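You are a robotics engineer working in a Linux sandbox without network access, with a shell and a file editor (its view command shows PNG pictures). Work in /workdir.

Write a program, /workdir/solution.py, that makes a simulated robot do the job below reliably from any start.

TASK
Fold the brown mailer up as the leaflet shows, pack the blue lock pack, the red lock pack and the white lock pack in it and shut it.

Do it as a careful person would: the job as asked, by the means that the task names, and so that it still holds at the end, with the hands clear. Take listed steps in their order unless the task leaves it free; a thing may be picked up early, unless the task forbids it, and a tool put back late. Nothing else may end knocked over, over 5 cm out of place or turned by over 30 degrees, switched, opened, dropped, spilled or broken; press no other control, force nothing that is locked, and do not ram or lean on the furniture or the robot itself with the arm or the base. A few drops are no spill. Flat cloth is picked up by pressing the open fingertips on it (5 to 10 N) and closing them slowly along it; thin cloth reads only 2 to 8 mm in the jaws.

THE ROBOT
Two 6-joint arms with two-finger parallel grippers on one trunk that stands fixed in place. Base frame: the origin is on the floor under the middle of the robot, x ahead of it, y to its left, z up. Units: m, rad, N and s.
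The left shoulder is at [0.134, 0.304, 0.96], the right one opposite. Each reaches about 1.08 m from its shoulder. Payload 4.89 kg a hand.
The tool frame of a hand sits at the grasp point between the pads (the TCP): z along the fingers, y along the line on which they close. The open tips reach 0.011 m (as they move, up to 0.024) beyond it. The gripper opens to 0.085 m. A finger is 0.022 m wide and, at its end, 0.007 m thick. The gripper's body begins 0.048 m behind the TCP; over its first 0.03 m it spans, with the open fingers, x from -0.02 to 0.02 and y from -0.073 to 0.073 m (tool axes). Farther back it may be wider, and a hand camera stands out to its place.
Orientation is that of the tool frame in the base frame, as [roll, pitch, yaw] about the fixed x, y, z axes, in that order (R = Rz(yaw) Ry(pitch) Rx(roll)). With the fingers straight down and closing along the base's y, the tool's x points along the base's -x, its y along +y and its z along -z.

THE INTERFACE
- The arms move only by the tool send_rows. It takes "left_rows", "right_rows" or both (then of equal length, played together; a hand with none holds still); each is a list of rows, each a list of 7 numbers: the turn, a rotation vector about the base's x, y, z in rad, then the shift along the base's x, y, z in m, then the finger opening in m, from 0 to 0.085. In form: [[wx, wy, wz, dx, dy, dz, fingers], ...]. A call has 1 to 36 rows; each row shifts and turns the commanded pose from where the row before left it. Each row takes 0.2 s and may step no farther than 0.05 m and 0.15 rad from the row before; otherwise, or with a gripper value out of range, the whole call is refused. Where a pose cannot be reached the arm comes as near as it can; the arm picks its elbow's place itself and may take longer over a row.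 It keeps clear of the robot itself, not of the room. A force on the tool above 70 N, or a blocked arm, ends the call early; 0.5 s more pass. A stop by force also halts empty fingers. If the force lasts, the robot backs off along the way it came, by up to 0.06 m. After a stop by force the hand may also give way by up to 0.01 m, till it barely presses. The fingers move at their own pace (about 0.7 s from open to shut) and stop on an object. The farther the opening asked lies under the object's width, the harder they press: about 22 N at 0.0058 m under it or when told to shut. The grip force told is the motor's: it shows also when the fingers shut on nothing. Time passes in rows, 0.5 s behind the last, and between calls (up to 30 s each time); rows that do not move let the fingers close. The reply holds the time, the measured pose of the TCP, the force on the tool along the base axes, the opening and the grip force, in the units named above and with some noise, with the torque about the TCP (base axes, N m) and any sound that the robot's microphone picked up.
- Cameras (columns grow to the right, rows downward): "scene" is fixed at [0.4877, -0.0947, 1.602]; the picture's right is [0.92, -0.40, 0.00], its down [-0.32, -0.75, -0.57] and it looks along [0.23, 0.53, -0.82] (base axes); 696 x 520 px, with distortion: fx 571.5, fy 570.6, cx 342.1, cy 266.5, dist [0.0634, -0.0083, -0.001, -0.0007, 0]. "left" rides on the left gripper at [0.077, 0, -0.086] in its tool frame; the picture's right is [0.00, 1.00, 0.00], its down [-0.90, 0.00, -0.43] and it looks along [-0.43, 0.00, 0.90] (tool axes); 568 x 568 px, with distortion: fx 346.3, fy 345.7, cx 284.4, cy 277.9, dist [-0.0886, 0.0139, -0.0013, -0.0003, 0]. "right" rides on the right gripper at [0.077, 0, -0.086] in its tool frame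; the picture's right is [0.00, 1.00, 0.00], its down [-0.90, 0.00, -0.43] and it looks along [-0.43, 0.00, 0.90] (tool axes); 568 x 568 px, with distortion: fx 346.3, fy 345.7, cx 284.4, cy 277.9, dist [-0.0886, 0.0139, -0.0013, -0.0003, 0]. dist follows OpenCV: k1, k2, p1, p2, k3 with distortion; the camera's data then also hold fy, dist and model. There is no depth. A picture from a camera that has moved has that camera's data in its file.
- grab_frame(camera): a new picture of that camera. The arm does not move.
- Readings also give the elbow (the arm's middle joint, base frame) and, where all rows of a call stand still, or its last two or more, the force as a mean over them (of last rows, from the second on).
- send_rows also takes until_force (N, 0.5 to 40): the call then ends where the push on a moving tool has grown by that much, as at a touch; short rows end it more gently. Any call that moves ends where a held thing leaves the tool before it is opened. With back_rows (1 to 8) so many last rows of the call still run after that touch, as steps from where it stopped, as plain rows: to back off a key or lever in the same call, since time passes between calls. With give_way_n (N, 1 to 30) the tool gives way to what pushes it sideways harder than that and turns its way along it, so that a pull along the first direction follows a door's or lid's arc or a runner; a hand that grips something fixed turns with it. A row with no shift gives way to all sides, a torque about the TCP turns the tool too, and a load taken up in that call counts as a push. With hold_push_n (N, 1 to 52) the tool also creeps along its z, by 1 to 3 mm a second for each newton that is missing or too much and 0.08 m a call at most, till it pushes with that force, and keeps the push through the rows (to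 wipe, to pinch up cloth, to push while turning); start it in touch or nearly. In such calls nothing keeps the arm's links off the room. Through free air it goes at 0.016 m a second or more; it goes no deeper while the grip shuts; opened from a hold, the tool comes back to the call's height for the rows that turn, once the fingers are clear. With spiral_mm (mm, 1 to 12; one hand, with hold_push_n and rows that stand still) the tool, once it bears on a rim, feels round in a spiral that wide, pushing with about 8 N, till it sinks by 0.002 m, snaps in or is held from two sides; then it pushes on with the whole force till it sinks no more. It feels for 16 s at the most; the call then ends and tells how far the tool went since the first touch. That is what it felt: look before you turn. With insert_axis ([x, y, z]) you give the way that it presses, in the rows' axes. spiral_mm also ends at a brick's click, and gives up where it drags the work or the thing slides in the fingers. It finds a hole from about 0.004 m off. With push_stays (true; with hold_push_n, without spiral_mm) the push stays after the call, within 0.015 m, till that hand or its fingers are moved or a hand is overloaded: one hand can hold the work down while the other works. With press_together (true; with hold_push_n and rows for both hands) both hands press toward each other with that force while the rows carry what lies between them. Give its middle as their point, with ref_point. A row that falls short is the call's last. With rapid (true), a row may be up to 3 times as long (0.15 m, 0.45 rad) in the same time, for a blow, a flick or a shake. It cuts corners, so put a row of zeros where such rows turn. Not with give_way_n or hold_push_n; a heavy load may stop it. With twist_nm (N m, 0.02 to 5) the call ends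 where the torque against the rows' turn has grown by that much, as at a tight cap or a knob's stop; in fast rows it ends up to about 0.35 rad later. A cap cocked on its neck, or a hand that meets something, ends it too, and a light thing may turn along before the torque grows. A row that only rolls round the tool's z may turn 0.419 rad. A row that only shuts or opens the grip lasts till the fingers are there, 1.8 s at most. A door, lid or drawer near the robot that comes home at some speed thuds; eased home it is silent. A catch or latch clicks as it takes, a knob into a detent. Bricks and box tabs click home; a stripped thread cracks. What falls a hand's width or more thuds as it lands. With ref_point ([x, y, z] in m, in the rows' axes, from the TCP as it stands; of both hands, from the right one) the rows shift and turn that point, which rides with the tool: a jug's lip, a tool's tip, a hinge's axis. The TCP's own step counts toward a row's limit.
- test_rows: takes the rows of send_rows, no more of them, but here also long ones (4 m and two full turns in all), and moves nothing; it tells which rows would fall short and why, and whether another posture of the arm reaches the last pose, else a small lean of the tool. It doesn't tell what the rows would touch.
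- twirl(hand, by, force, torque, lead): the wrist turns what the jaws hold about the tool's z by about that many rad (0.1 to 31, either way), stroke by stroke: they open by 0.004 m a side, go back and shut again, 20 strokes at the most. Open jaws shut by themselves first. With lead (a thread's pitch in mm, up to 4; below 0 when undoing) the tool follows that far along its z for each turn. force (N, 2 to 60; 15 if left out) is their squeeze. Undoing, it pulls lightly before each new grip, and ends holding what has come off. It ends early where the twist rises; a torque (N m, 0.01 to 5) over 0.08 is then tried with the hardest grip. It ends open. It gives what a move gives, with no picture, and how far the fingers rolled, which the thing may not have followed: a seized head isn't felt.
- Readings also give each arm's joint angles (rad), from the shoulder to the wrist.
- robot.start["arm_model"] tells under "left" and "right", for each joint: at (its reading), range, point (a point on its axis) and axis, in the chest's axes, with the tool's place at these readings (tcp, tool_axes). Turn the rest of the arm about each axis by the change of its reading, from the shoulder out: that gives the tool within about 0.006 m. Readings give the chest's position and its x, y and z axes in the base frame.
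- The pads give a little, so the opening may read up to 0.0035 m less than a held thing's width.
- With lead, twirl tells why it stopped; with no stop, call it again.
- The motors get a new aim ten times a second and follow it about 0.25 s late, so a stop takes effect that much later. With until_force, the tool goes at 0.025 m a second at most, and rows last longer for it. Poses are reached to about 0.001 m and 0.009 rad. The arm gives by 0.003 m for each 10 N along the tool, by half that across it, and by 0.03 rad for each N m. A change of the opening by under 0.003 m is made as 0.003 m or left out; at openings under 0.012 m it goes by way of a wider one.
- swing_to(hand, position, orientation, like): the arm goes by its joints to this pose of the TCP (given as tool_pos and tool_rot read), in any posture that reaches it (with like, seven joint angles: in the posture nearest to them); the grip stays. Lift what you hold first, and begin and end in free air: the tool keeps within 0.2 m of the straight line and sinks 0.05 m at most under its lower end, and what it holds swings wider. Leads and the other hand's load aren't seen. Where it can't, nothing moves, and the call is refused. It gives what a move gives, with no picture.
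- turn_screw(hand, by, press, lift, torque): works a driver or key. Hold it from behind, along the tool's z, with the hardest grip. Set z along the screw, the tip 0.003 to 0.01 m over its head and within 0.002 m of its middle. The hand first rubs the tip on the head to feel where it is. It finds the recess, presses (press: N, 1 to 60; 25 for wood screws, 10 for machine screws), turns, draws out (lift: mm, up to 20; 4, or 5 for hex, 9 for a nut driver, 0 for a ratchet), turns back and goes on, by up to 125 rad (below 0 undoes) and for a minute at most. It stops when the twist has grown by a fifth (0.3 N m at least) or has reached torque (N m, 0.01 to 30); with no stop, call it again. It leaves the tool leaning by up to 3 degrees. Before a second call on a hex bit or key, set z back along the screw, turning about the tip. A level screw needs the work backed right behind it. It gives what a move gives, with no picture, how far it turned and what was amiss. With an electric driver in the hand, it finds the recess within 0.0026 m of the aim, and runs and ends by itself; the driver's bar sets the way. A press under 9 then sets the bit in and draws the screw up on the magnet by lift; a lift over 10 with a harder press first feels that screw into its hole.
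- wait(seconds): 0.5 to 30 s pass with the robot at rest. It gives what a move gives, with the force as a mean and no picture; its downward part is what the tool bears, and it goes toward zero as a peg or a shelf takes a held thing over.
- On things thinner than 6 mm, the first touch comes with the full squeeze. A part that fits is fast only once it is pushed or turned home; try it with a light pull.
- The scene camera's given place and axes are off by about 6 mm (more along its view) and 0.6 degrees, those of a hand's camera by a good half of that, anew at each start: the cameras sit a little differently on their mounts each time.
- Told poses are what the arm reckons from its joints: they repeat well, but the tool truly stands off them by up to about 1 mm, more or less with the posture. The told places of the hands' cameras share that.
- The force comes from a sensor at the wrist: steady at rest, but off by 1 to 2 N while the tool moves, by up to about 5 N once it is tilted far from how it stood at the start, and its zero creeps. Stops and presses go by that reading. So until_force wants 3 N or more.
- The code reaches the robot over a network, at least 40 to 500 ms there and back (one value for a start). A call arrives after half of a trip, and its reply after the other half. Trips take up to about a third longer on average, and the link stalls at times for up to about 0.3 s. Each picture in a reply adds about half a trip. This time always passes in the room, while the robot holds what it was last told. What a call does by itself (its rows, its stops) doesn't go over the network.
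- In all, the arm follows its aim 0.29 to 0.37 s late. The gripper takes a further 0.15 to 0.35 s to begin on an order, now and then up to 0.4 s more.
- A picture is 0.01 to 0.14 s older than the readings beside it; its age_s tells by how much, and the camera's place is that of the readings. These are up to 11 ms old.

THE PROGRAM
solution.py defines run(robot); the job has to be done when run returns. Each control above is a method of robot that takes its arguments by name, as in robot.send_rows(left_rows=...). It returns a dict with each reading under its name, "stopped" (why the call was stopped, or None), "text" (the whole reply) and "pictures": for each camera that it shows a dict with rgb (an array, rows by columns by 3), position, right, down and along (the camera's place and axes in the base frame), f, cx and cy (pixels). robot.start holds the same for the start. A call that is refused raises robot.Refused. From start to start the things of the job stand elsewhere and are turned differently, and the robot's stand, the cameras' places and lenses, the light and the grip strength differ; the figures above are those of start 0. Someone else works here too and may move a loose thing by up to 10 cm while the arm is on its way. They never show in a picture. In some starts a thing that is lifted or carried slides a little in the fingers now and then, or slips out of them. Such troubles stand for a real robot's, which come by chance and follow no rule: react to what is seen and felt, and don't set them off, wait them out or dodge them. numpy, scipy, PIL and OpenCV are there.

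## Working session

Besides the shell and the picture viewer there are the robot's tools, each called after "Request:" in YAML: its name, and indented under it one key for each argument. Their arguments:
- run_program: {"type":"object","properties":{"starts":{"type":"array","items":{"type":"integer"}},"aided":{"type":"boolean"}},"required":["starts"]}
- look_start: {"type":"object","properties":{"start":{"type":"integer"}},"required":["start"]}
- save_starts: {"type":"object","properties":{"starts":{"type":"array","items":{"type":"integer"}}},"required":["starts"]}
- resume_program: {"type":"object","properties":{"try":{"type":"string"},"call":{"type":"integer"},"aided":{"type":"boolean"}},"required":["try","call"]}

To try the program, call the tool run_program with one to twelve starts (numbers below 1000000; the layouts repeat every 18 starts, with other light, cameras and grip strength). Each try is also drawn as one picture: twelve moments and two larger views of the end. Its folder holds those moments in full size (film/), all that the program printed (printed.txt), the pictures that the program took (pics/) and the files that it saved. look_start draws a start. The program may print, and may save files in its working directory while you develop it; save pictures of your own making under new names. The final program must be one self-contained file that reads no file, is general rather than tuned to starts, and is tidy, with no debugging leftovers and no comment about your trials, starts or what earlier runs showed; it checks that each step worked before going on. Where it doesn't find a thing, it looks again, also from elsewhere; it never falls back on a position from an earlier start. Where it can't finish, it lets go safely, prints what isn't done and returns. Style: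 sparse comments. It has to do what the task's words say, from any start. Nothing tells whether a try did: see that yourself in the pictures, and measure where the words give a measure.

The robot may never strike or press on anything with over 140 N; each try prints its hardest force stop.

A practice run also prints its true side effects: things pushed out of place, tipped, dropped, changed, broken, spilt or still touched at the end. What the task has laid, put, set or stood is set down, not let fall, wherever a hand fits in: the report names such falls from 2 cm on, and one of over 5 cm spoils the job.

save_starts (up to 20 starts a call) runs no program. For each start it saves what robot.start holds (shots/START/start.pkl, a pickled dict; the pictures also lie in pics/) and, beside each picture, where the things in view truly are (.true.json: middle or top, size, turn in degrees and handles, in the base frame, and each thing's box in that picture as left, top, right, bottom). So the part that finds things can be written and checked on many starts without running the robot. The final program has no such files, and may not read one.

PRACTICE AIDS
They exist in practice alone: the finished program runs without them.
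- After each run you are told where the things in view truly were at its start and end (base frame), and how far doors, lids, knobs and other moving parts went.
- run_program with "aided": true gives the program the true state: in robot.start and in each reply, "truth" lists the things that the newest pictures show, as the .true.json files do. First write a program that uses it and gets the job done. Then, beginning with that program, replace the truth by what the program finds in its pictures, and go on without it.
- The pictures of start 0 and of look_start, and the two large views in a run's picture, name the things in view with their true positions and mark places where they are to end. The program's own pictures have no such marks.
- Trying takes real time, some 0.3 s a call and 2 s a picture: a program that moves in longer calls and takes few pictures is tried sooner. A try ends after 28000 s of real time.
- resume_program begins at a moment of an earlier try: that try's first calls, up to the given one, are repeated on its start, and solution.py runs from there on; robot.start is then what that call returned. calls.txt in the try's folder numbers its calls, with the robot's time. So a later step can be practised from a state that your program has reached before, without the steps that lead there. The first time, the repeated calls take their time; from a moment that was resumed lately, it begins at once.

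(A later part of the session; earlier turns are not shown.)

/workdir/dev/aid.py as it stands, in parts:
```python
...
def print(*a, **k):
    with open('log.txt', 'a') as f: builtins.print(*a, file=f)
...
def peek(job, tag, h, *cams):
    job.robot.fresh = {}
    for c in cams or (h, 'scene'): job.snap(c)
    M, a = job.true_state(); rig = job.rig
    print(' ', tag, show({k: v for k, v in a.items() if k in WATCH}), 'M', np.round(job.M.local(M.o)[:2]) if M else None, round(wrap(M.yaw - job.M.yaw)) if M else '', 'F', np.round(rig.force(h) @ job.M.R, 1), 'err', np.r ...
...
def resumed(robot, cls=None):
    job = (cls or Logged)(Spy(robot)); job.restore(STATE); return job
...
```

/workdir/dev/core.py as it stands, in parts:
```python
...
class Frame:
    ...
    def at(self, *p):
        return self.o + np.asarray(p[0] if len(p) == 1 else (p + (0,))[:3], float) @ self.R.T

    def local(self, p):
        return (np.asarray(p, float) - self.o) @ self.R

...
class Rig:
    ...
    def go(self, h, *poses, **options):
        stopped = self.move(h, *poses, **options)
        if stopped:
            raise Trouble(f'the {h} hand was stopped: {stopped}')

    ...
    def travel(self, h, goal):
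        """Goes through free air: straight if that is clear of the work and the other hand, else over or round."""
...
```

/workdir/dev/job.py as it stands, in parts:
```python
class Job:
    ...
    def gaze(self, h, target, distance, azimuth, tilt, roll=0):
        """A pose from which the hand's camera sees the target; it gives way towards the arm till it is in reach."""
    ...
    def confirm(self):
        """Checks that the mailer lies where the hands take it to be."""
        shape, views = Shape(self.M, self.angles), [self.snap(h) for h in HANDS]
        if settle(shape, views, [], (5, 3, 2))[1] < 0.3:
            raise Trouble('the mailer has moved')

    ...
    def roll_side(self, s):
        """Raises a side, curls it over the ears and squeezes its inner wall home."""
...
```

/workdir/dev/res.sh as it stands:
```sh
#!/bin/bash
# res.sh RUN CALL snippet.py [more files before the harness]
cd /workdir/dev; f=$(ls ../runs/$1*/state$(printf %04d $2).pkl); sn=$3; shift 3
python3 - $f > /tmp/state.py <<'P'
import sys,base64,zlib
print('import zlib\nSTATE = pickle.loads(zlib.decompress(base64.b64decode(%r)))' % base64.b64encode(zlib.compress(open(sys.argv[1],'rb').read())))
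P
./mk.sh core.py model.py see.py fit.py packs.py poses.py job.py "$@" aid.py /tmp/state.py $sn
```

Request:
run_program:
  starts: [55,60,56,65]
  aided: true

```text
start 55: the program ran to its end; ended at 1384 s after 507 calls; force stops 0; side effects: none; picture: runs/047_start55/film.png
truly, at the start (base frame, m): brown mailer middle [0.859, -0.258, 0.741], turned 45.0 degrees; blue lock pack middle [1.023, -0.069, 0.751], turned 84.0 degrees; brown mailer inside top [0.856, -0.255, 0.743], turned 45.0 degrees; red lock pack middle [0.593, -0.337, 0.751], turned -80.0 degrees; white lock pack middle [0.616, -0.461, 0.751], turned -163.0 degrees; black rotor middle [0.447, -0.496, 0.749], turned -123.0 degrees; round metal liner middle [0.532, -0.595, 0.748], turned -135.0 degrees; brown mailer left inner wall middle [0.742, -0.374, 0.741], turned to 0.0 degrees (shut 90.0, open 0.0); white baffle ring middle [0.359, -0.599, 0.746], turned -135.0 degrees; brown mailer tuck flap middle [0.717, -0.113, 0.741], turned to -0.0 degrees (shut 90.0, open 0.0); brown mailer left wall top middle [0.761, -0.356, 0.741], turned to -0.0 degrees (shut 90.0, open 0.0); clear drum middle [0.45, -0.719, 0.78], turned -135.0 degrees; brown mailer left back ear middle [0.737, -0.283, 0.741], turned to 0.0 degrees (shut 90.0, open 0.0); brown mailer left outer wall middle [0.78, -0.337, 0.741], turned to -0.0 degrees (shut 90.0, open 0.0); brown mailer left lid wing middle [0.695, -0.225, 0.741], turned to 0.0 degrees (shut 90.0, open 0.0); brown mailer right lid wing middle [0.828, -0.093, 0.741], turned to 0.0 degrees (shut 90.0, open 0.0)
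truly, at the end (base frame, m): brown mailer middle [0.734, -0.193, 0.741], turned -114.0 degrees; brown mailer left wall top middle [0.769, -0.115, 0.788], turned to 94.5 degrees (shut 90.0, open 0.0); brown mailer right wall top middle [0.699, -0.271, 0.788], turned to 93.8 degrees (shut 90.0, open 0.0); brown mailer lid middle [0.736, -0.194, 0.788], turned to 90.7 degrees (shut 90.0, open 0.0); brown mailer left lid wing middle [0.766, -0.126, 0.772], turned to 98.6 degrees (shut 90.0, open 0.0); brown mailer left outer wall middle [0.771, -0.112, 0.765], turned to 89.4 degrees (shut 90.0, open 0.0); brown mailer left inner wall middle [0.768, -0.119, 0.765], turned to 84.6 degrees (shut 90.0, open 0.0); brown mailer right lid wing middle [0.704, -0.263, 0.772], turned to 94.4 degrees (shut 90.0, open 0.0); brown mailer tuck flap middle [0.695, -0.176, 0.767], turned to 88.6 degrees (shut 90.0, open 0.0); brown mailer right front ear middle [0.675, -0.26, 0.764], turned to 89.3 degrees (shut 90.0, open 0.0); brown mailer front wall middle [0.692, -0.174, 0.765], turned to 89.5 degrees (shut 90.0, open 0.0); brown mailer right inner wall middle [0.701, -0.267, 0.765], turned to 85.3 degrees (shut 90.0, open 0.0); brown mailer right outer wall middle [0.698, -0.274, 0.765], turned to 89.4 degrees (shut 90.0, open 0.0); brown mailer back wall middle [0.777, -0.212, 0.765], turned to 89.9 degrees (shut 90.0, open 0.0); pivot pin middle [1.104, 0.073, 0.77], turned 45.0 degrees; black rotor middle [0.447, -0.496, 0.749], turned -123.0 degrees
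truly, parts that move: brown mailer left inner wall turns from 90 (shut) to 0 (open) degrees: 0 at the start, 0 to 109.5 on the way, 84.6 at the end; brown mailer tuck flap turns from 90 (shut) to 0 (open) degrees: -0 at the start, -1.2 to 115.8 on the way, 88.6 at the end; brown mailer left wall top turns from 90 (shut) to 0 (open) degrees: -0 at the start, -0 to 99.3 on the way, 94.5 at the end; brown mailer left back ear turns from 90 (shut) to 0 (open) degrees: 0 at the start, -61.1 to 161.7 on the way, 89.4 at the end; brown mailer left outer wall turns from 90 (shut) to 0 (open) degrees: -0 at the start, -0.2 to 90.7 on the way, 89.4 at the end; brown mailer left lid wing turns from 90 (shut) to 0 (open) degrees: 0 at the start, 0 to 167.4 on the way, 98.6 at the end; brown mailer right lid wing turns from 90 (shut) to 0 (open) degrees: 0 at the start, 0 to 159.6 on the way, 94.4 at the end; brown mailer left front ear turns from 90 (shut) to 0 (open) degrees: -0 at the start, -57.5 to 157.9 on the way, 89.3 at the end
DONE

start 60: the program ran to its end; ended at 728 s after 242 calls; force stops 2, the hardest at 78 N; side effects: sample mailer on the floor; picture: runs/047_start60/film.png
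truly, at the start (base frame, m): brown mailer middle [0.72, -0.356, 0.741], turned -122.0 degrees; blue lock pack middle [0.803, -0.062, 0.751], turned 107.0 degrees; brown mailer inside top [0.723, -0.358, 0.743], turned -122.0 degrees; red lock pack middle [0.752, -0.64, 0.751], turned -12.0 degrees; white lock pack middle [0.838, -0.621, 0.751], turned -159.0 degrees; brown mailer right inner wall middle [0.632, -0.496, 0.741], turned to 0.0 degrees (shut 90.0, open 0.0); brown mailer right wall top middle [0.646, -0.474, 0.741], turned to 0.0 degrees (shut 90.0, open 0.0); brown mailer right front ear middle [0.606, -0.408, 0.741], turned to -0.0 degrees (shut 90.0, open 0.0); steel press lever middle [0.649, 0.083, 0.755], turned -172.0 degrees; pivot pin middle [0.729, 0.033, 0.77], turned 90.0 degrees; brown mailer right outer wall middle [0.66, -0.451, 0.741], turned to -0.0 degrees (shut 90.0, open 0.0); black thumb nut middle [0.733, 0.1, 0.766], turned 90.0 degrees; brown mailer right back ear middle [0.722, -0.481, 0.741], turned to 0.0 degrees (shut 90.0, open 0.0); red lever ball middle [0.782, 0.03, 0.773], turned 90.0 degrees
truly, at the end (base frame, m): brown mailer middle [0.558, -0.325, 0.001], turned 112.0 degrees; blue lock pack middle [0.803, -0.062, 0.751], turned 107.0 degrees; brown mailer inside top [0.555, -0.327, 0.003], turned 112.0 degrees; red lock pack middle [0.752, -0.64, 0.751], turned -12.0 degrees; white lock pack middle [0.838, -0.621, 0.751], turned -159.0 degrees; steel press lever middle [0.649, 0.083, 0.755], turned -172.0 degrees; pivot pin middle [0.729, 0.033, 0.77], turned 90.0 degrees; black thumb nut middle [0.733, 0.1, 0.766], turned 90.0 degrees; black thumb nut middle [0.733, 0.155, 0.766], turned 90.0 degrees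; flat tooling block middle [0.757, 0.085, 0.754], turned -90.0 degrees; red lever ball middle [0.782, 0.03, 0.773], turned 90.0 degrees
truly, parts that move: brown mailer right inner wall turns from 90 (shut) to 0 (open) degrees: 0 at the start, 0 to 82.1 on the way, 59.7 at the end; brown mailer right wall top turns from 90 (shut) to 0 (open) degrees: 0 at the start, 0 to 93.6 on the way, 68.8 at the end; brown mailer right front ear turns from 90 (shut) to 0 (open) degrees: -0 at the start, -67.8 to 162.5 on the way, 88 at the end; brown mailer right outer wall turns from 90 (shut) to 0 (open) degrees: -0 at the start, -0.1 to 92 on the way, 82.2 at the end; brown mailer right back ear turns from 90 (shut) to 0 (open) degrees: 0 at the start, -59.2 to 159.5 on the way, 87.9 at the end; brown mailer left front ear turns from 90 (shut) to 0 (open) degrees: -0 at the start, -67.8 to 156.3 on the way, 91.1 at the end; brown mailer left outer wall turns from 90 (shut) to 0 (open) degrees: -0 at the start, -0 to -0 on the way, 0 at the end; brown mailer left wall top turns from 90 (shut) to 0 (open) degrees: 0 at the start, 0 to 0.1 on the way, 0.1 at the end
FAILED the left hand was stopped on its way: stopped in row 16 (left hand): the force on the tool passed its limit at 74 N (the readings are from after the stop) (hand on the other arm); the commanded pose is now the measured one roll_side 1 242

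start 56: the program ran to its end; ended at 1122 s after 434 calls; force stops 0; side effects: none; picture: runs/047_start56/film.png
truly, at the start (base frame, m): brown mailer middle [0.718, 0.323, 0.741], turned -89.0 degrees; blue lock pack middle [0.888, 0.533, 0.751], turned 10.0 degrees; brown mailer inside top [0.722, 0.323, 0.743], turned -89.0 degrees; red lock pack middle [0.863, 0.027, 0.751], turned -157.0 degrees; white lock pack middle [0.794, 0.117, 0.751], turned 163.0 degrees; brown mailer left front ear middle [0.647, 0.426, 0.741], turned to -0.0 degrees (shut 90.0, open 0.0); black rotor middle [0.667, -0.085, 0.749], turned -78.0 degrees; brown mailer front wall middle [0.648, 0.322, 0.741], turned to 0.0 degrees (shut 90.0, open 0.0); brown mailer left inner wall middle [0.715, 0.488, 0.741], turned to 0.0 degrees (shut 90.0, open 0.0); brown mailer left wall top middle [0.715, 0.462, 0.741], turned to 0.0 degrees (shut 90.0, open 0.0); brown mailer left outer wall middle [0.716, 0.435, 0.741], turned to -0.0 degrees (shut 90.0, open 0.0); white baffle ring middle [0.677, -0.22, 0.746], turned -90.0 degrees; brown mailer right inner wall middle [0.72, 0.158, 0.741], turned to 0.0 degrees (shut 90.0, open 0.0); brown mailer right front ear middle [0.651, 0.217, 0.741], turned to -0.0 degrees (shut 90.0, open 0.0); round metal liner middle [0.797, -0.095, 0.748], turned -90.0 degrees; brown mailer right wall top middle [0.72, 0.184, 0.741], turned to 0.0 degrees (shut 90.0, open 0.0)
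truly, at the end (base frame, m): brown mailer middle [0.636, 0.322, 0.741], turned -92.0 degrees; brown mailer inside top [0.64, 0.322, 0.743], turned -92.0 degrees; brown mailer right wall top middle [0.634, 0.237, 0.788], turned to 93.9 degrees (shut 90.0, open 0.0); brown mailer left wall top middle [0.639, 0.408, 0.788], turned to 94.5 degrees (shut 90.0, open 0.0); brown mailer right lid wing middle [0.635, 0.248, 0.77], turned to 99.3 degrees (shut 90.0, open 0.0); brown mailer lid middle [0.637, 0.322, 0.786], turned to 91.5 degrees (shut 90.0, open 0.0); brown mailer left lid wing middle [0.639, 0.398, 0.77], turned to 94.5 degrees (shut 90.0, open 0.0); brown mailer right inner wall middle [0.634, 0.241, 0.765], turned to 85.2 degrees (shut 90.0, open 0.0); brown mailer right outer wall middle [0.633, 0.234, 0.765], turned to 89.4 degrees (shut 90.0, open 0.0); brown mailer left inner wall middle [0.639, 0.404, 0.765], turned to 84.6 degrees (shut 90.0, open 0.0); brown mailer right front ear middle [0.606, 0.238, 0.764], turned to 89.3 degrees (shut 90.0, open 0.0); brown mailer left outer wall middle [0.639, 0.411, 0.765], turned to 89.4 degrees (shut 90.0, open 0.0); brown mailer left front ear middle [0.612, 0.408, 0.764], turned to 89.3 degrees (shut 90.0, open 0.0); brown mailer front wall middle [0.589, 0.324, 0.765], turned to 89.3 degrees (shut 90.0, open 0.0); brown mailer tuck flap middle [0.592, 0.324, 0.764], turned to 87.9 degrees (shut 90.0, open 0.0); brown mailer back wall middle [0.682, 0.321, 0.765], turned to 91.2 degrees (shut 90.0, open 0.0)
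truly, parts that move: brown mailer left front ear turns from 90 (shut) to 0 (open) degrees: -0 at the start, -62.1 to 158.5 on the way, 89.3 at the end; brown mailer front wall turns from 90 (shut) to 0 (open) degrees: 0 at the start, 0 to 155.7 on the way, 89.3 at the end; brown mailer left inner wall turns from 90 (shut) to 0 (open) degrees: 0 at the start, 0 to 107.6 on the way, 84.6 at the end; brown mailer left wall top turns from 90 (shut) to 0 (open) degrees: 0 at the start, 0 to 99.5 on the way, 94.5 at the end; brown mailer left outer wall turns from 90 (shut) to 0 (open) degrees: -0 at the start, -0.1 to 90.7 on the way, 89.4 at the end; brown mailer right inner wall turns from 90 (shut) to 0 (open) degrees: 0 at the start, 0 to 108.7 on the way, 85.2 at the end; brown mailer right front ear turns from 90 (shut) to 0 (open) degrees: -0 at the start, -62.1 to 159.7 on the way, 89.3 at the end; brown mailer right wall top turns from 90 (shut) to 0 (open) degrees: 0 at the start, 0 to 95.9 on the way, 93.9 at the end
DONE

start 65: the program ran to its end; ended at 1276 s after 524 calls; force stops 0; side effects: none; picture: runs/047_start65/film.png
truly, at the start (base frame, m): brown mailer middle [0.747, -0.244, 0.741], turned -95.0 degrees; blue lock pack middle [0.935, -0.077, 0.751], turned 172.0 degrees; brown mailer inside top [0.751, -0.244, 0.743], turned -95.0 degrees; red lock pack middle [0.59, -0.411, 0.751], turned -164.0 degrees; white lock pack middle [0.657, -0.485, 0.751], turned 38.0 degrees; black rotor middle [0.447, -0.496, 0.749], turned -123.0 degrees; round metal liner middle [0.532, -0.595, 0.748], turned -135.0 degrees; brown mailer right front ear middle [0.669, -0.342, 0.741], turned to -0.0 degrees (shut 90.0, open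 0.0); brown mailer right inner wall middle [0.732, -0.408, 0.741], turned to 0.0 degrees (shut 90.0, open 0.0); brown mailer right wall top middle [0.734, -0.382, 0.741], turned to 0.0 degrees (shut 90.0, open 0.0); brown mailer right outer wall middle [0.737, -0.355, 0.741], turned to -0.0 degrees (shut 90.0, open 0.0); white baffle ring middle [0.359, -0.599, 0.746], turned -135.0 degrees; brown mailer front wall middle [0.678, -0.237, 0.741], turned to 0.0 degrees (shut 90.0, open 0.0); clear drum middle [0.45, -0.719, 0.78], turned -135.0 degrees; brown mailer left front ear middle [0.689, -0.133, 0.741], turned to -0.0 degrees (shut 90.0, open 0.0); brown mailer right back ear middle [0.806, -0.355, 0.741], turned to 0.0 degrees (shut 90.0, open 0.0)
truly, at the end (base frame, m): brown mailer middle [0.712, -0.209, 0.741], turned -120.0 degrees; brown mailer inside top [0.716, -0.211, 0.743], turned -120.0 degrees; brown mailer left wall top middle [0.754, -0.135, 0.788], turned to 94.7 degrees (shut 90.0, open 0.0); brown mailer right wall top middle [0.67, -0.283, 0.788], turned to 94.0 degrees (shut 90.0, open 0.0); brown mailer lid middle [0.713, -0.209, 0.786], turned to 91.5 degrees (shut 90.0, open 0.0); brown mailer left lid wing middle [0.751, -0.143, 0.77], turned to 92.0 degrees (shut 90.0, open 0.0); brown mailer right lid wing middle [0.675, -0.275, 0.77], turned to 93.9 degrees (shut 90.0, open 0.0); brown mailer left outer wall middle [0.756, -0.132, 0.765], turned to 89.4 degrees (shut 90.0, open 0.0); brown mailer left inner wall middle [0.753, -0.138, 0.765], turned to 84.5 degrees (shut 90.0, open 0.0); brown mailer right front ear middle [0.646, -0.269, 0.764], turned to 89.3 degrees (shut 90.0, open 0.0); brown mailer right inner wall middle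 [0.672, -0.28, 0.765], turned to 85.1 degrees (shut 90.0, open 0.0); brown mailer right outer wall middle [0.668, -0.286, 0.765], turned to 89.4 degrees (shut 90.0, open 0.0); brown mailer front wall middle [0.672, -0.186, 0.765], turned to 89.3 degrees (shut 90.0, open 0.0); brown mailer tuck flap middle [0.674, -0.187, 0.764], turned to 87.9 degrees (shut 90.0, open 0.0); brown mailer back wall middle [0.752, -0.232, 0.765], turned to 91.2 degrees (shut 90.0, open 0.0); black rotor middle [0.447, -0.496, 0.749], turned -123.0 degrees
truly, parts that move: brown mailer right front ear turns from 90 (shut) to 0 (open) degrees: -0 at the start, -56.7 to 160 on the way, 89.3 at the end; brown mailer right inner wall turns from 90 (shut) to 0 (open) degrees: 0 at the start, 0 to 103.7 on the way, 85.1 at the end; brown mailer right wall top turns from 90 (shut) to 0 (open) degrees: 0 at the start, 0 to 94.1 on the way, 94 at the end; brown mailer right outer wall turns from 90 (shut) to 0 (open) degrees: -0 at the start, -0 to 92 on the way, 89.4 at the end; brown mailer front wall turns from 90 (shut) to 0 (open) degrees: 0 at the start, 0 to 153.7 on the way, 89.3 at the end; brown mailer left front ear turns from 90 (shut) to 0 (open) degrees: -0 at the start, -56.7 to 156.4 on the way, 89.4 at the end; brown mailer right back ear turns from 90 (shut) to 0 (open) degrees: 0 at the start, -70.4 to 160 on the way, 89.3 at the end; brown mailer left outer wall turns from 90 (shut) to 0 (open) degrees: -0 at the start, -0.2 to 90.6 on the way, 89.4 at the end
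DONE
```

```bash
cd /workdir/dev; cat v5.out | cut -c 1-170; cat ../runs/047_start60/log.txt | cut -c 1-220
```

```text
035_start1 8 drag: d[-1.3 -0.1] 0.1 q0.87 s511/512 Lfe=0+7
035_start1 9 fold_wall 1 158: d[-0.4  0.1] 0.1 q0.89 s263/277 Lfe=0+7
035_start1 27 pack red: d[0.5 0.2] -0.3 q0.79 s460/430 Li=84+9
035_start1 29 pack white: d[0.5 0.3] -0.3 q0.79 s455/430 Li=84+9
035_start11 8 fold_wall 1 158: d[-1.3  0.3] 0.2 q0.70 s148/93 li=-23-22 tu=-1+23 Lw=0-23 Rw=0+16
035_start11 17 roll_side -1: d[ 11.8 655.6] 3.3 q0.32 s17/0 
035_start4 4 drag: d[-34.   27.5] -14.9 q0.19 s-123/442 fr=0+4 ba=-0+13 li=-0-26 Lbe=0+67 Lw=0+85 Lo=0+68 Li=0+25
035_start4 11 fold_wall -1 158: d[-396.4  188.6] -134.9 q0.14 s-1008/-53 
035_start6 14 lock_side -1 24: d[-0.5  0.5] -0.2 q0.85 s439/419 Li=85+10
035_start6 22 pack white: d[-0.4  0.4] -0.5 q0.81 s460/430 Li=85+9
035_start6 24 pack red: d[-0.4  0.6] -0.5 q0.81 s466/432 Li=85+9
036_start20 5 move_aside white: d[-0.5 -1. ] 0.0 q0.94 s602/597 fr=0-5
036_start20 9 fold_wall -1 158: d[0.  1.2] -0.3 q0.89 s558/444 Li=-0+8
036_start21 9 fold_wall -1 158: d[-0.3 -0.5] 0.0 q0.85 s379/417 tu=-1-9
036_start25 6 drag: d[ 0.3 -0.4] -0.2 q0.86 s490/498 Lfe=0+7
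036_start25 7 fold_wall 1 158: d[-0.7 -0.8] -0.2 q0.87 s517/521 Lfe=-0+7
036_start25 9 fold_wall -1 160: d[-0.6 -0.7] -0.3 q0.86 s526/525 Lfe=-0+7
036_start25 10 fold_wall -1 162: d[-0.1 -1.2] 0.5 q0.86 s513/515 Lfe=-0+8
036_start28 22 pack red: d[-0.6  0.7] 0.1 q0.84 s476/419 Li=85+8
036_start28 24 pack white: d[-0.7  0.7] 0.1 q0.83 s490/424 Li=85+8
036_start28 25 shut: d[-0.5  0.7] 0.1 q0.71 s308/261 ba=91+4 li=92-9
036_start29 8 drag: d[-0.4 -0.1] 0.2 q0.87 s515/522 Lfe=0+7
036_start29 10 fold_wall -1 158: d[ 1.  -0.6] -0.4 q0.82 s534/523 Rw=0+11
036_start29 12 fold_wall -1 162: d[ 0.6 -0.3] -0.4 q0.85 s536/519 Rw=0+12
036_start30 7 drag: d[-0.5  0.7] -0.3 q0.89 s481/485 Li=0+9
036_start30 8 drag: d[-0.5  0.5] -0.3 q0.89 s482/486 Li=0+8
036_start30 9 fold_wall 1 158: d[0.3 0.4] -0.2 q0.87 s509/505 Li=0+7
036_start31 7 drag: d[ 0.3 -0.4] -0.4 q0.88 s506/509 Lfe=-0+8
036_start31 8 fold_wall 1 158: d[ 1.3 -0.1] -0.2 q0.87 s506/500 Lfe=-0+8
036_start31 19 roll_side -1: d[0.6 2.4] 0.1 q0.82 s437/401 
036_start31 29 pack red: d[0.4 1.8] -0.2 q0.76 s445/345 Li=84+9
036_start31 31 pack white: d[-0.3  1.8] -0.2 q0.69 s458/356 Li=84+8
036_start31 32 shut: d[-0.5  1. ] -0.4 q0.73 s343/309 ba=91+4 li=92-8
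036_start32 5 move_aside blue: d[-0.6 -0.6] 0.3 q0.96 s588/590 fr=0-5
036_start32 7 drag: d[-0.1  1.4] 0.3 q0.87 s481/477 Li=0+8
036_start32 9 fold_wall -1 158: d[-0.3  1. ] -0.1 q0.87 s468/367 Li=-0+8
036_start34 7 drag: d[-0.2  1.2] -0.3 q0.82 s497/498 Ri=-0+9
036_start34 8 fold_wall 1 158: d[-0.5 -0.1] -0.5 q0.87 s499/499 Ri=-0+8
036_start34 9 fold_wall -1 158: d[-0.6  0.4] -0.3 q0.85 s517/507 Ri=-0+9
036_start34 12 fold_wall -1 164: d[0.1 0.1] 0.2 q0.90 s548/480 Ri=-0+7
038_start38 5 move_aside white: d[-0.3 -0.6] -0.2 q0.94 s580/574 fr=0-4
038_start38 15 fold_wall -1 158: d[-105.6  139.4] 12.8 q0.14 s-371/-360 ba=45-44 li=-20+6 tu=1-37 Lbe=-11-23 Lo=-2+32 Li=-0+20 Rbe=-5-36 Rw=0+115
038_start38 28 roll_side 1: d[-347.2  157.5] 133.0 q0.35 s-1570/-108 
038_start40 9 drag: d[-0.3  0.3] 0.2 q0.86 s482/485 Lfe=0+7 Li=0+7
038_start40 43 pack red: d[0.4 0.3] -0.0 q0.79 s483/443 Li=85+10
038_start40 45 pack white: d[0.4 0.2] -0.1 q0.80 s481/444 Li=85+10
038_start40 49 pack white: d[0.2 0.2] -0.0 q0.78 s491/455 Li=85+10
038_start40 51 shut: d[  0.6 -44.6] 4.7 q0.30 s-113/390 fr=90-83 li=12-31 tu=93+35 Lw=99-136 Lo=89-86 Li=85-80 Rw=93-40
038_start40 54 shut: d[0.1 1. ] 0.3 q0.77 s347/335 fr=89-4 tu=102-8 Ri=85+14
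038_start40 56 shut: d[-0.2  0.3] -0.5 q0.69 s344/312 fr=89-4
038_start40 58 shut: d[0.5 0.7] -0.2 q0.71 s358/323 fr=89-4 Ri=85+9
038_start41 49 shut: d[ 0.7 -0.2] 0.1 q0.84 s345/334 Li=85+3
038_start41 51 shut: d[ 0.3 -0.7] 0.1 q0.73 s301/276 fr=89-4 tu=98-8 Li=85-7
038_start41 53 shut: d[ 1.  -0.3] 0.2 q0.81 s319/286 fr=89-4 Li=85-6
038_start41 55 shut: d[ 0.6 -0.2] 0.4 q0.77 s310/289 fr=89-4 tu=97-7 Li=85-6
038_start43 12 carry: d[-0.4 -0. ] 0.4 q0.86 s508/503 fr=93-4
038_start43 39 pack red: d[-0.7 -0.2] 0.1 q0.84 s472/439 Li=85+9
038_start43 43 pack white: d[-0.9 -0.1] 0.1 q0.84 s481/451 Li=85+9
038_start43 45 shut: d[0.2 0.2] -0.2 q0.77 s345/321 Li=85+9 Ri=85-2
038_start43 46 carry: d[-0.6  0.2] 0.5 q0.77 s413/391 Li=85+9
038_start43 48 shut: d[-0.7 -0. ] 0.3 q0.87 s374/351 Li=85-23 Ri=85-2
038_start43 52 shut: d[-0.5  0.3] 0.1 q0.84 s369/357 Ri=85+0
038_start47 13 fold_wall 1 158: d[-0.7 -0.5] -0.4 q0.88 s363/371 Lfe=-0+8
038_start47 15 fold_wall -1 158: d[-0.1 -0.4] 0.4 q0.88 s491/462 Rw=0+8
038_start47 51 shut: d[-0. -0.] 0.1 q0.78 s299/290 Li=85+9
038_start50 40 pack blue: d[4.5 3. ] -0.9 q0.15 s-1950/-2412 
038_start50 44 pack red: d[28.6 15.2] -3.5 q0.18 s-1724/-2241 
038_start50 48 pack white: d[37.1 17.4] -1.8 q0.18 s-1557/-2098 
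038_start50 49 shut: d[25.8 18.4] -1.1 q0.20 s-1590/-2106 
038_start50 50 shut: d[26. 18.] -1.5 q0.20 s-1556/-2100 
038_start50 51 shut: d[35.2 19.4] -0.2 q0.21 s-1540/-2101 
038_start50 52 shut: d[36.8 17.3] -1.8 q0.18 s-1556/-2095 
038_start52 43 pack red: d[-0.3 -0.4] -0.3 q0.77 s459/447 Li=85+10
038_start52 47 pack white: d[-0.3 -0.1] -0.2 q0.80 s465/447 Li=85+10
038_start52 49 shut: d[-0.4 -0.7] -0.5 q0.77 s288/250 Li=85+18
041_start43 45 shut: d[0.3 0.4] -0.1 q0.73 s307/262 fr=89-4 ba=91+5 li=92-9
044_start39 33 roll_side 1: d[78.3  1. ] 0.7 q0.38 s-388/327 li=-17+82 tu=-1-21 Lfe=92-89 Lw=-0-28 Rfe=94-106 Rbe=85-99 Rw=1+119 Ri=62-62
410 time 3.874629886557416 q [0.13565891 0.72975114 0.83835163]

real	14m3.613s
user	22m40.022s
sys	0m6.038s
calibrate 9 0.95 740.7 [-0.  -0.1]
   [27] white PACK ERR [ 0. -5.] 34.0 0
edge 574.1 -89.88 [358, 358, 348, 348, 358] 0 1 1
   confirm 0.44
[42 t=116 r6] drag: B[16. 50.] -86 off(-15,16,4) q[0.8] Li=6 Ri=9 ERR Ri=-0+9
[58 t=156 r7] drag: B[ 3. 36.] -90 off(-1,3,0) q[0.79]  ERR Ri=-0+8
[85 t=242 r8] fold_wall 1 158: B[ 2. 37.] -90 off(-1,-2,-0) q[0.85] ba=90 li=-21 Lbe=-36 Rbe=-34 ERR Ri=-0+8
   [110] blue PACK ERR [-8. 16.] 34.0 0
[110 t=318 r10] fold_wall -1 158: B[ 2. 38.] -90 off(-1,0,0) q[0.88] fr=93 ba=80 Lfe=-39 Rfe=-41
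[121 t=359 r11] carry: B[-10.  11.] 0 off(0,0,0) q[0.8] Ri=4
[148 t=436 r12] fold_ears -1 162: B[-10.  12.] 0 off(-0,1,-0) q[0.83] fr=86 Lfe=90 Lbe=93
[175 t=512 r13] fold_ears 1 162: B[-9. 12.] 0 off(0,0,-0) q[0.82] tu=-5 Rfe=94 Rbe=94
   [204]  heard: thud
roll the right side over: the right hand found nothing to press on
   [227] row 16 (right hand): the force on the tool passed 
looking again: the left hand was stopped on its way: stopped in row 16 (right hand): the force on the tool passed its limit at 78 N (the readings are from after the stop) (hand on the other arm); the commanded pose is no
   [242] row 16 (left hand): the force on the tool passed i
```

View /workdir/runs/047_start60/film.png

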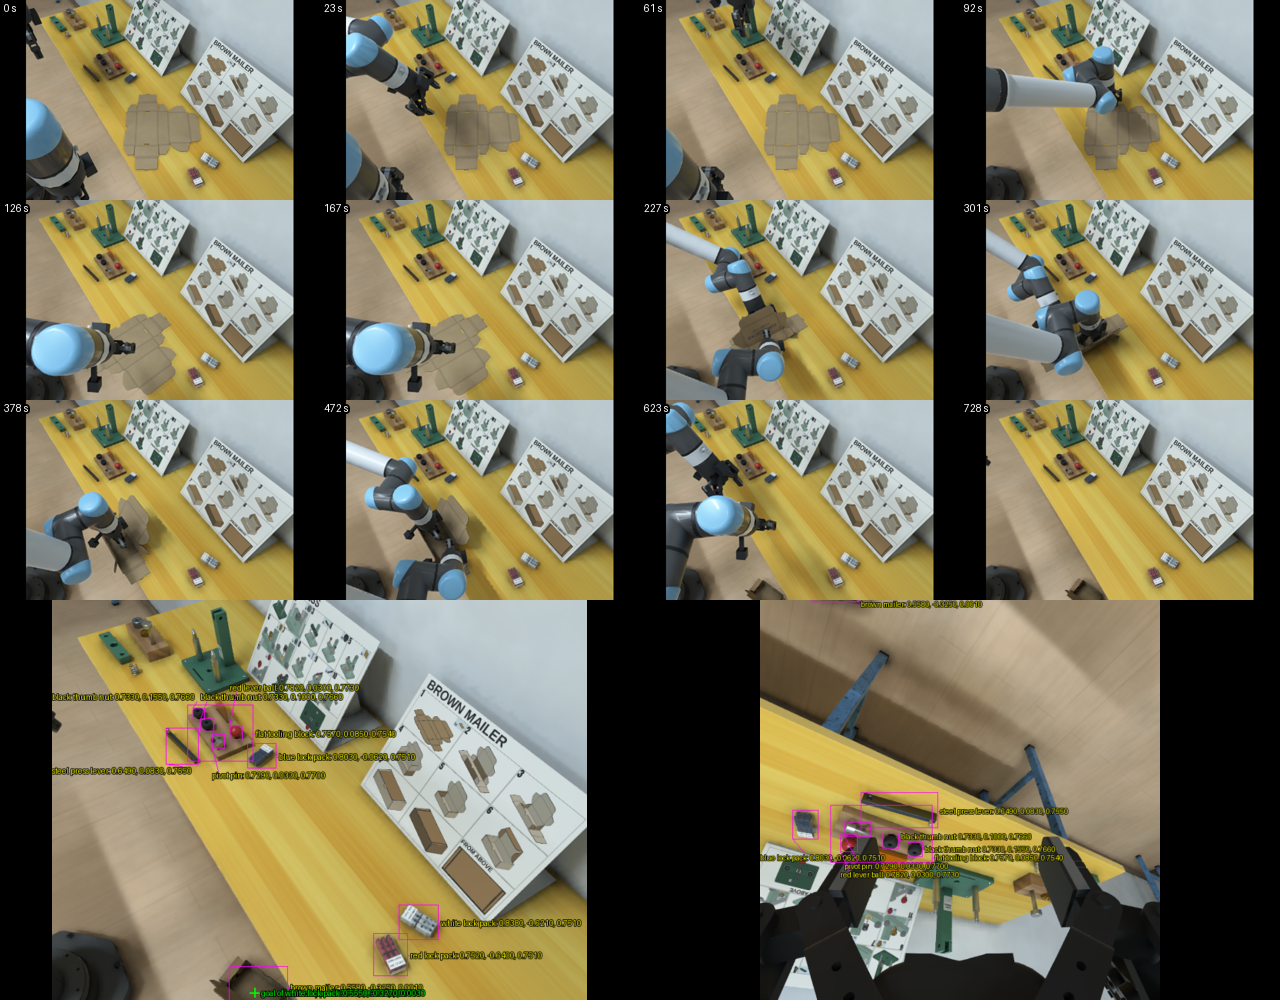

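```bash
cd /workdir/runs/047_start60; sed -n '176,243p' calls.txt | cut -c 1-230; ls film pics | tail -40 | tr '\n' ' '
```

```text
176 522.9 s send_rows
177 526.3 s send_rows
178 533.1 s send_rows
179 536.9 s send_rows
180 538.7 s send_rows
181 541.1 s send_rows
182 543.1 s send_rows
183 544.9 s send_rows
184 545.3 s grab_frame
185 545.8 s grab_frame
186 550.3 s send_rows
187 555.3 s send_rows
188 557.6 s send_rows
189 560.4 s send_rows
190 562.4 s send_rows
191 563.6 s send_rows
192 564.8 s send_rows
193 566.2 s send_rows
194 573.1 s send_rows
195 576.3 s send_rows
196 579.1 s send_rows
197 581.7 s send_rows
198 584.1 s send_rows
199 586.3 s send_rows
200 588.4 s send_rows
201 591.5 s send_rows
202 593.5 s send_rows
203 595.0 s send_rows
204 597.2 s send_rows
205 599.6 s send_rows
206 601.5 s send_rows
207 603.7 s send_rows
208 605.7 s send_rows
209 607.6 s send_rows
210 609.6 s send_rows
211 611.3 s send_rows
212 613.3 s send_rows
213 616.5 s send_rows
214 622.7 s send_rows
215 623.1 s grab_frame
216 623.7 s grab_frame
217 643.2 s send_rows
218 647.0 s send_rows
219 647.4 s grab_frame
220 651.8 s send_rows
221 652.2 s grab_frame
222 656.1 s send_rows
223 656.5 s grab_frame
224 662.2 s send_rows
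225 662.6 s grab_frame
226 667.6 s send_rows
227 671.5 s send_rows
228 675.5 s send_rows
229 679.3 s send_rows
230 679.7 s grab_frame
231 680.2 s grab_frame
232 700.0 s send_rows
233 703.8 s send_rows
234 704.1 s grab_frame
235 708.5 s send_rows
236 708.8 s grab_frame
237 712.8 s send_rows
238 713.1 s grab_frame
239 718.9 s send_rows
240 719.2 s grab_frame
241 724.2 s send_rows
242 728.1 s send_rows
182_left.json 182_left.png 183_right.json 183_right.png 191_left.json 191_left.png 192_right.json 192_right.png 212_left.json 212_left.png 213_right.json 213_right.png 223_left.json 223_left.png 224_right.json 224_right.png 257_left.json 257_left.png 258_right.json 258_right.png 261_scene.json 261_scene.png 263_right.json 263_right.png 265_right.json 265_right.png 267_right.json 267_right.png 272_left.json 272_left.png 273_right.json 273_right.png 277_scene.json 277_scene.png 279_right.json 279_right.png 281_right.json 281_right.png 283_right.json 283_right.png 
```

```bash
cd /workdir/runs; for k in 55 56 65; do echo == $k; cut -c 1-200 047_start$k/log.txt; done
```

```text
== 55
calibrate 9 0.95 740.7 [ 0.3 -1.2]
edge 576.4 -134.86 [-423, -393, -323, -443, -383] 15 -1 1
   [35] row 6 (right hand): touch; the commanded pose now 
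[41 t=113 r4] move_aside blue: B[ -1. 216.] 180 off(0,-0,0) q[0.93] 
move the red pack out of the way: the red pack is not in the fingers
   [53] red PACK ERR [-6.  2.] 34.0 0
[53 t=145 r6] move_aside red: B[ -1. 216.] 180 off(0,-0,0) q[0.92] 
   [58] row 4 (right hand): touch; the commanded pose now 
move the red pack out of the way: the right hand was stopped: stopped in row 4 (right hand): the force on the tool changed by as much as was asked; the commanded pose now lies on the row's line, as fa
   [64] red PACK ERR [-5.  2.] 34.0 0
[64 t=181 r8] move_aside red: B[ -1. 216.] 180 off(-0,0,0) q[0.92] 
   [73] row 6 (right hand): touch; the commanded pose now 
[79 t=227 r9] move_aside red: B[ -1. 216.] 180 off(-0,0,-0) q[0.92] 
   confirm 0.37
[95 t=268 r11] drag: B[ 32. 156.] 136 off(3,-16,-2) q[0.9] Li=5
   confirm 0.51
[111 t=307 r13] drag: B[31. 41.] 86 off(6,-1,-4) q[0.86] Lfe=-4 Li=10 Ri=5 ERR Li=-0+10
   confirm 0.52
[127 t=344 r15] drag: B[32. 37.] 91 off(2,-2,1) q[0.88] 
   confirm 0.45
[153 t=424 r17] fold_wall 1 158: B[34. 38.] 91 off(1,-2,-0) q[0.86] ba=91 li=-22 Lbe=-36 Li=8 Rbe=-36 ERR Li=-0+8
[180 t=505 r18] fold_wall -1 158: B[32. 39.] 91 off(1,1,-0) q[0.85] fr=88 ba=82 Lfe=-31 Rfe=-29 ERR Li=-0+8
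[191 t=544 r19] carry: B[100.  12.] 0 off(-0,1,0) q[0.85] Ri=5
   confirm 0.42
[218 t=621 r21] fold_ears -1 162: B[98. 12.] 0 off(-1,-0,-0) q[0.85] fr=83 Lfe=91 Lbe=95
[229 t=658 r22] carry: B[-11.  12.] 0 off(9,1,0) q[0.82] 
   confirm 0.34
[257 t=733 r24] fold_ears 1 162: B[-12.  13.] 0 off(-1,0,-0) q[0.82] Rfe=92 Rbe=94
   [281]  heard: click
   confirm 0.5
[296 t=833 r26] roll_side 1: B[-12.  13.] 0 off(-0,1,0) q[0.8] fr=88 ba=90 tu=-5 Rbe=89 Ro=89 Rt=92 Ri=83
[307 t=868 r27] carry: B[100.  12.] 0 off(-0,1,0) q[0.83] 
   [332]  heard: click
[347 t=960 r28] roll_side -1: B[100.  13.] 0 off(0,1,0) q[0.81] Lbe=89 Lo=90 Lt=92 Li=84
[358 t=994 r29] carry: B[40. 74.] 15 off(-0,1,-0) q[0.76] 
[381 t=1049 r30] fold_wing -1 163: B[39. 72.] 17 off(-1,-2,2) q[0.78] Lw=98
[402 t=1104 r31] fold_tuck 115: B[39. 74.] 18 off(-0,1,1) q[0.76] tu=55
[425 t=1165 r32] fold_wing 1 163: B[39. 74.] 18 off(0,0,0) q[0.77] Rw=92
   [435] row 9 (right hand): touch; the commanded pose now 
[442 t=1211 r33] pack blue: B[39. 74.] 18 off(-0,-0,-0) q[0.76]  b[-39.   6.]
   [452] row 9 (right hand): touch; the commanded pose now 
[459 t=1257 r34] pack red: B[39. 74.] 18 off(-0,0,0) q[0.73] Li=90 b[-51.   7.] r[-2.  4.]
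   [469] row 9 (right hand): touch; the commanded pose now 
[476 t=1306 r35] pack white: B[39. 74.] 18 off(0,-0,-0) q[0.74]  b[-52.   8.] r[-7.  4.] w[42.  7.]
[507 t=1383 r36] shut: B[41. 82.] 21 off(5,7,3) q[0.77] li=91 tu=89 true li=91 tu=89
== 56
calibrate 9 0.94 740.8 [ 1.3 -1.2]
edge 574.1 -90.02 [-321, -321, -321, -321, -321] 0 -1 -1
   [35] row 6 (left hand): touch; the commanded pose now l
[41 t=109 r4] move_aside white: B[ -1. 143.] 1 off(-0,0,-0) q[0.94] tu=14
[59 t=152 r5] drag: B[-8. 71.] 63 off(9,22,-6) q[0.9] Ri=5
[75 t=189 r6] drag: B[-1. 38.] 93 off(3,1,3) q[0.93] 
[99 t=266 r7] fold_wall 1 158: B[ 1. 38.] 93 off(1,-1,0) q[0.9] ba=90 li=-21 Lbe=-39 Rbe=-37
   [124] blue not sighted within 150 in 2 views
   [124] blue not sighted within 480 in 2 views
[127 t=351 r10] fold_wall -1 158: B[-0. 38.] 93 off(0,1,-0) q[0.9] fr=92 ba=82 Lfe=-37 Li=4 Rfe=-35
[137 t=379 r11] carry: B[ 0. 11.] -0 off(0,0,-0) q[0.82] Lbe=-34
[164 t=449 r12] fold_ears -1 162: B[-0. 11.] -0 off(-0,-0,-0) q[0.85] fr=86 Lfe=92 Lbe=92
   confirm 0.53
[190 t=521 r14] fold_ears 1 162: B[-1. 12.] -0 off(-0,0,0) q[0.82] Rfe=93 Rbe=91
   [221]  heard: click
[230 t=608 r15] roll_side 1: B[ 1. 13.] 0 off(2,2,0) q[0.84] ba=88 Ro=90 Rt=92 Ri=84
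   [255]  heard: click
[270 t=705 r16] roll_side -1: B[ 0. 13.] 0 off(-1,0,0) q[0.86] Lo=90 Lt=92 Li=85
[281 t=741 r17] carry: B[-0. 62.] 0 off(-0,-0,0) q[0.86] 
[304 t=795 r18] fold_wing 1 163: B[ 0. 61.] -2 off(1,-1,-2) q[0.87] Rw=99
[327 t=852 r19] fold_tuck 115: B[ 0. 61.] -2 off(-0,0,-0) q[0.91] tu=50
[350 t=907 r20] fold_wing -1 163: B[-1. 61.] -2 off(-1,0,-0) q[0.9] Lw=94
   [360] row 9 (left hand): touch; the commanded pose now l
[367 t=952 r21] pack blue: B[-1. 61.] -2 off(0,0,0) q[0.88]  b[-39.   5.]
   [377] row 9 (left hand): touch; the commanded pose now l
[384 t=999 r22] pack red: B[-1. 61.] -2 off(-0,-0,-0) q[0.83] Lt=85 Li=102 ERR Li=85+18 b[-51.   6.] r[-2.  4.]
   [394] row 9 (left hand): touch; the commanded pose now l
[401 t=1045 r23] pack white: B[-1. 61.] -2 off(-0,0,0) q[0.84]  ERR Li=85+18 b[-51.   6.] r[-4.  5.] w[43.  4.]
[434 t=1121 r24] shut: B[-1. 62.] -2 off(1,1,0) q[0.75] ba=96 li=85 tu=89 ERR li=92-7 ERR Li=85+18 true li=92
== 65
calibrate 9 0.93 741.4 [0.3 1.2]
edge 575.9 -135.11 [-358, -368, -268, -438, -358] 15 -1 1
   [35] row 6 (right hand): touch; the commanded pose now 
   [41] blue PACK ERR [-16.  20.] 22.0 0
[41 t=104 r5] move_aside blue: B[ -0. 126.] 40 off(0,0,0) q[0.93] 
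   [50] row 6 (right hand): touch; the commanded pose now 
   [56] red PACK ERR [9. 2.] 34.0 0
[56 t=146 r7] move_aside red: B[  0. 126.] 40 off(-0,-0,-0) q[0.93] 
   confirm 0.46
[73 t=184 r9] drag: B[-16.  44.] 91 off(9,6,1) q[0.86] Lfe=5 Ri=6
   confirm 0.34
[89 t=216 r11] drag: B[-13.  36.] 90 off(1,3,-0) q[0.86] 
   confirm 0.29
raise the back wall: the mailer has moved
[108 t=255 r13] fold_wall 1 158: B[-13.  36.] 90 off(0,0,0) q[0.86] Li=-4
   confirm 0.29
raise the back wall: the mailer has moved
[127 t=294 r15] fold_wall 1 160: B[-13.  37.] 90 off(0,0,-0) q[0.87] 
   confirm 0.36
   [153] blue not sighted within 150 in 2 views
   [153] blue not sighted within 480 in 2 views
   [156] blue found 26 mm away
[156 t=380 r19] fold_wall 1 162: B[-12.  37.] 90 off(0,-1,0) q[0.87] ba=92 li=-24 Lbe=-43 Li=4 Rbe=-38
[182 t=454 r20] fold_wall -1 158: B[-13.  39.] 90 off(2,1,-0) q[0.84] fr=89 ba=83 Lfe=-31 Li=9 Rfe=-29 Rw=11 Ri=4 ERR Li=-0+9 ERR Rw=0+11
[193 t=491 r21] carry: B[89. 12.] 0 off(-1,1,0) q[0.86] Lbe=-37 Li=4
[220 t=562 r22] fold_ears -1 162: B[89. 12.] 0 off(-0,-0,0) q[0.85] fr=83 Lfe=90 Lbe=93
[231 t=595 r23] carry: B[-80.  11.] 0 off(0,0,0) q[0.84] 
   confirm 0.46
[259 t=664 r25] fold_ears 1 162: B[-80.  11.] 0 off(-0,-0,0) q[0.81] tu=-4 Rfe=92 Rbe=94
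   [284]  heard: click
   confirm 0.34
[299 t=756 r27] roll_side 1: B[-79.  10.] 0 off(1,-1,0) q[0.81] fr=89 ba=90 Rbe=89 Ro=91 Rt=92 Ri=83
[310 t=789 r28] carry: B[90. 13.] 0 off(0,2,0) q[0.83] 
   confirm 0.48
   confirm 0.17
roll the left side over: the mailer has moved
[350 t=873 r31] roll_side -1: B[94. -3.] -2 off(4,-16,-2) q[0.76] Lbe=89 Lo=90 Lt=76 Li=100
   [355]  heard: click
[364 t=897 r32] lock_side -1 34: B[94. -3.] -2 off(-0,-0,-0) q[0.82] 
[375 t=929 r33] carry: B[-0. 75.] 15 off(0,1,-0) q[0.78] 
   confirm 0.45
[397 t=976 r35] fold_wing -1 163: B[-0. 74.] 15 off(-0,-0,0) q[0.8] Lw=94
   confirm 0.55
[418 t=1026 r37] fold_tuck 115: B[-0. 75.] 15 off(0,1,0) q[0.81] tu=50
[440 t=1078 r38] fold_wing 1 163: B[-0. 75.] 15 off(0,-0,0) q[0.82] Rw=93
   [450] row 9 (left hand): touch; the commanded pose now l
[457 t=1117 r39] pack blue: B[-0. 75.] 15 off(-0,-0,0) q[0.81]  b[-39.   6.]
   [467] row 9 (right hand): touch; the commanded pose now 
[474 t=1161 r40] pack red: B[-0. 75.] 15 off(-0,0,0) q[0.75] Li=106 b[-52.   9.] r[-2.  4.]
   [484] row 9 (right hand): touch; the commanded pose now 
[491 t=1202 r41] pack white: B[-0. 75.] 15 off(0,0,0) q[0.78]  b[-52.  10.] r[-8.  6.] w[41.  5.]
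   confirm 0.53
[524 t=1276 r43] shut: B[-1. 76.] 15 off(-0,1,-0) q[0.69] li=87 tu=84 Lt=85 Li=92 Rfe=80 Rbe=80 Rt=85 Ri=93 ERR li=92-5 true li=92
```

```bash
cd /workdir/dev
cat s4.py; cat > s6.py <<'E'
WATCH = ('front', 'back', ('outer', 1), ('top', 1), ('inner', 1), ('front ear', 1), ('back ear', 1))
def run(robot):
    job = resumed(robot); rig = job.rig; go = rig.go; n = [0]
    def g(h, *poses, **o):
        go(h, *poses, **{**o, 'rest': max(2, o.get('rest', 0))})
        if h == 'right': peek(job, f'{job.robot.calls} {np.round(job.M.local(poses[-1].tip))}', h, 'left', 'scene'); print('      tilt', job.robot.fresh.get('brown mailer', {}).get('tilt'))
    rig.go = g
    job.park = lambda h: rig.travel(h, job.gaze(h, job.M.at(60, 0, 25), 330, job.B.yaw - 90 - 50, 50))
    try: job.roll_side(1)
    except Trouble as t: print(t)
E
./res.sh 047_start60 175 s6.py
```

```text
WATCH = ('front', 'back', ('outer', 1), ('top', 1), ('inner', 1))
def run(robot):
    job = resumed(robot)
    job.square_back(1); job.look(); go = watched(job)
    try: job.roll_side(1)
    except Trouble as t: print(t)
    job.rig.go = go; job.look()
```

Request:
resume_program:
  try: "047_start60"
  call: 175
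  aided: true

```text
start 60: the program ran to its end; ended at 616 s after 70 calls; force stops 0; side effects: sample mailer on the floor; picture: runs/048_start60/film.png
truly, at the start (base frame, m): brown mailer middle [0.72, -0.356, 0.741], turned -122.0 degrees; blue lock pack middle [0.803, -0.062, 0.751], turned 107.0 degrees; brown mailer inside top [0.723, -0.358, 0.743], turned -122.0 degrees; red lock pack middle [0.752, -0.64, 0.751], turned -12.0 degrees; white lock pack middle [0.838, -0.621, 0.751], turned -159.0 degrees; brown mailer right inner wall middle [0.632, -0.496, 0.741], turned to 0.0 degrees (shut 90.0, open 0.0); brown mailer right wall top middle [0.646, -0.474, 0.741], turned to 0.0 degrees (shut 90.0, open 0.0); brown mailer right front ear middle [0.606, -0.408, 0.741], turned to -0.0 degrees (shut 90.0, open 0.0); steel press lever middle [0.649, 0.083, 0.755], turned -172.0 degrees; pivot pin middle [0.729, 0.033, 0.77], turned 90.0 degrees; brown mailer right outer wall middle [0.66, -0.451, 0.741], turned to -0.0 degrees (shut 90.0, open 0.0); black thumb nut middle [0.733, 0.1, 0.766], turned 90.0 degrees; brown mailer right back ear middle [0.722, -0.481, 0.741], turned to 0.0 degrees (shut 90.0, open 0.0); red lever ball middle [0.782, 0.03, 0.773], turned 90.0 degrees
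truly, at the end (base frame, m): brown mailer middle [0.312, -0.174, 0.07], turned -137.0 degrees; blue lock pack middle [0.803, -0.062, 0.751], turned 107.0 degrees; brown mailer inside top [0.309, -0.171, 0.072], turned -137.0 degrees; red lock pack middle [0.752, -0.64, 0.751], turned -12.0 degrees; white lock pack middle [0.838, -0.621, 0.751], turned -159.0 degrees; black rotor middle [0.667, -0.835, 0.749], turned -78.0 degrees; pivot pin middle [0.729, 0.033, 0.77], turned 90.0 degrees
truly, parts that move: brown mailer right inner wall turns from 90 (shut) to 0 (open) degrees: 0 at the start, 0 to 80.7 on the way, 53.6 at the end; brown mailer right wall top turns from 90 (shut) to 0 (open) degrees: 0 at the start, 0 to 93.9 on the way, 64 at the end; brown mailer right front ear turns from 90 (shut) to 0 (open) degrees: -0 at the start, -67.8 to 162.5 on the way, 86.5 at the end; brown mailer right outer wall turns from 90 (shut) to 0 (open) degrees: -0 at the start, -0.1 to 92 on the way, 67.2 at the end; brown mailer right back ear turns from 90 (shut) to 0 (open) degrees: 0 at the start, -59.2 to 159.5 on the way, 86.2 at the end; brown mailer left front ear turns from 90 (shut) to 0 (open) degrees: -0 at the start, -67.8 to 156.3 on the way, 91 at the end; brown mailer left outer wall turns from 90 (shut) to 0 (open) degrees: -0 at the start, -0 to -0 on the way, 0 at the end; brown mailer left wall top turns from 90 (shut) to 0 (open) degrees: 0 at the start, 0 to 0.1 on the way, 0.1 at the end
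```

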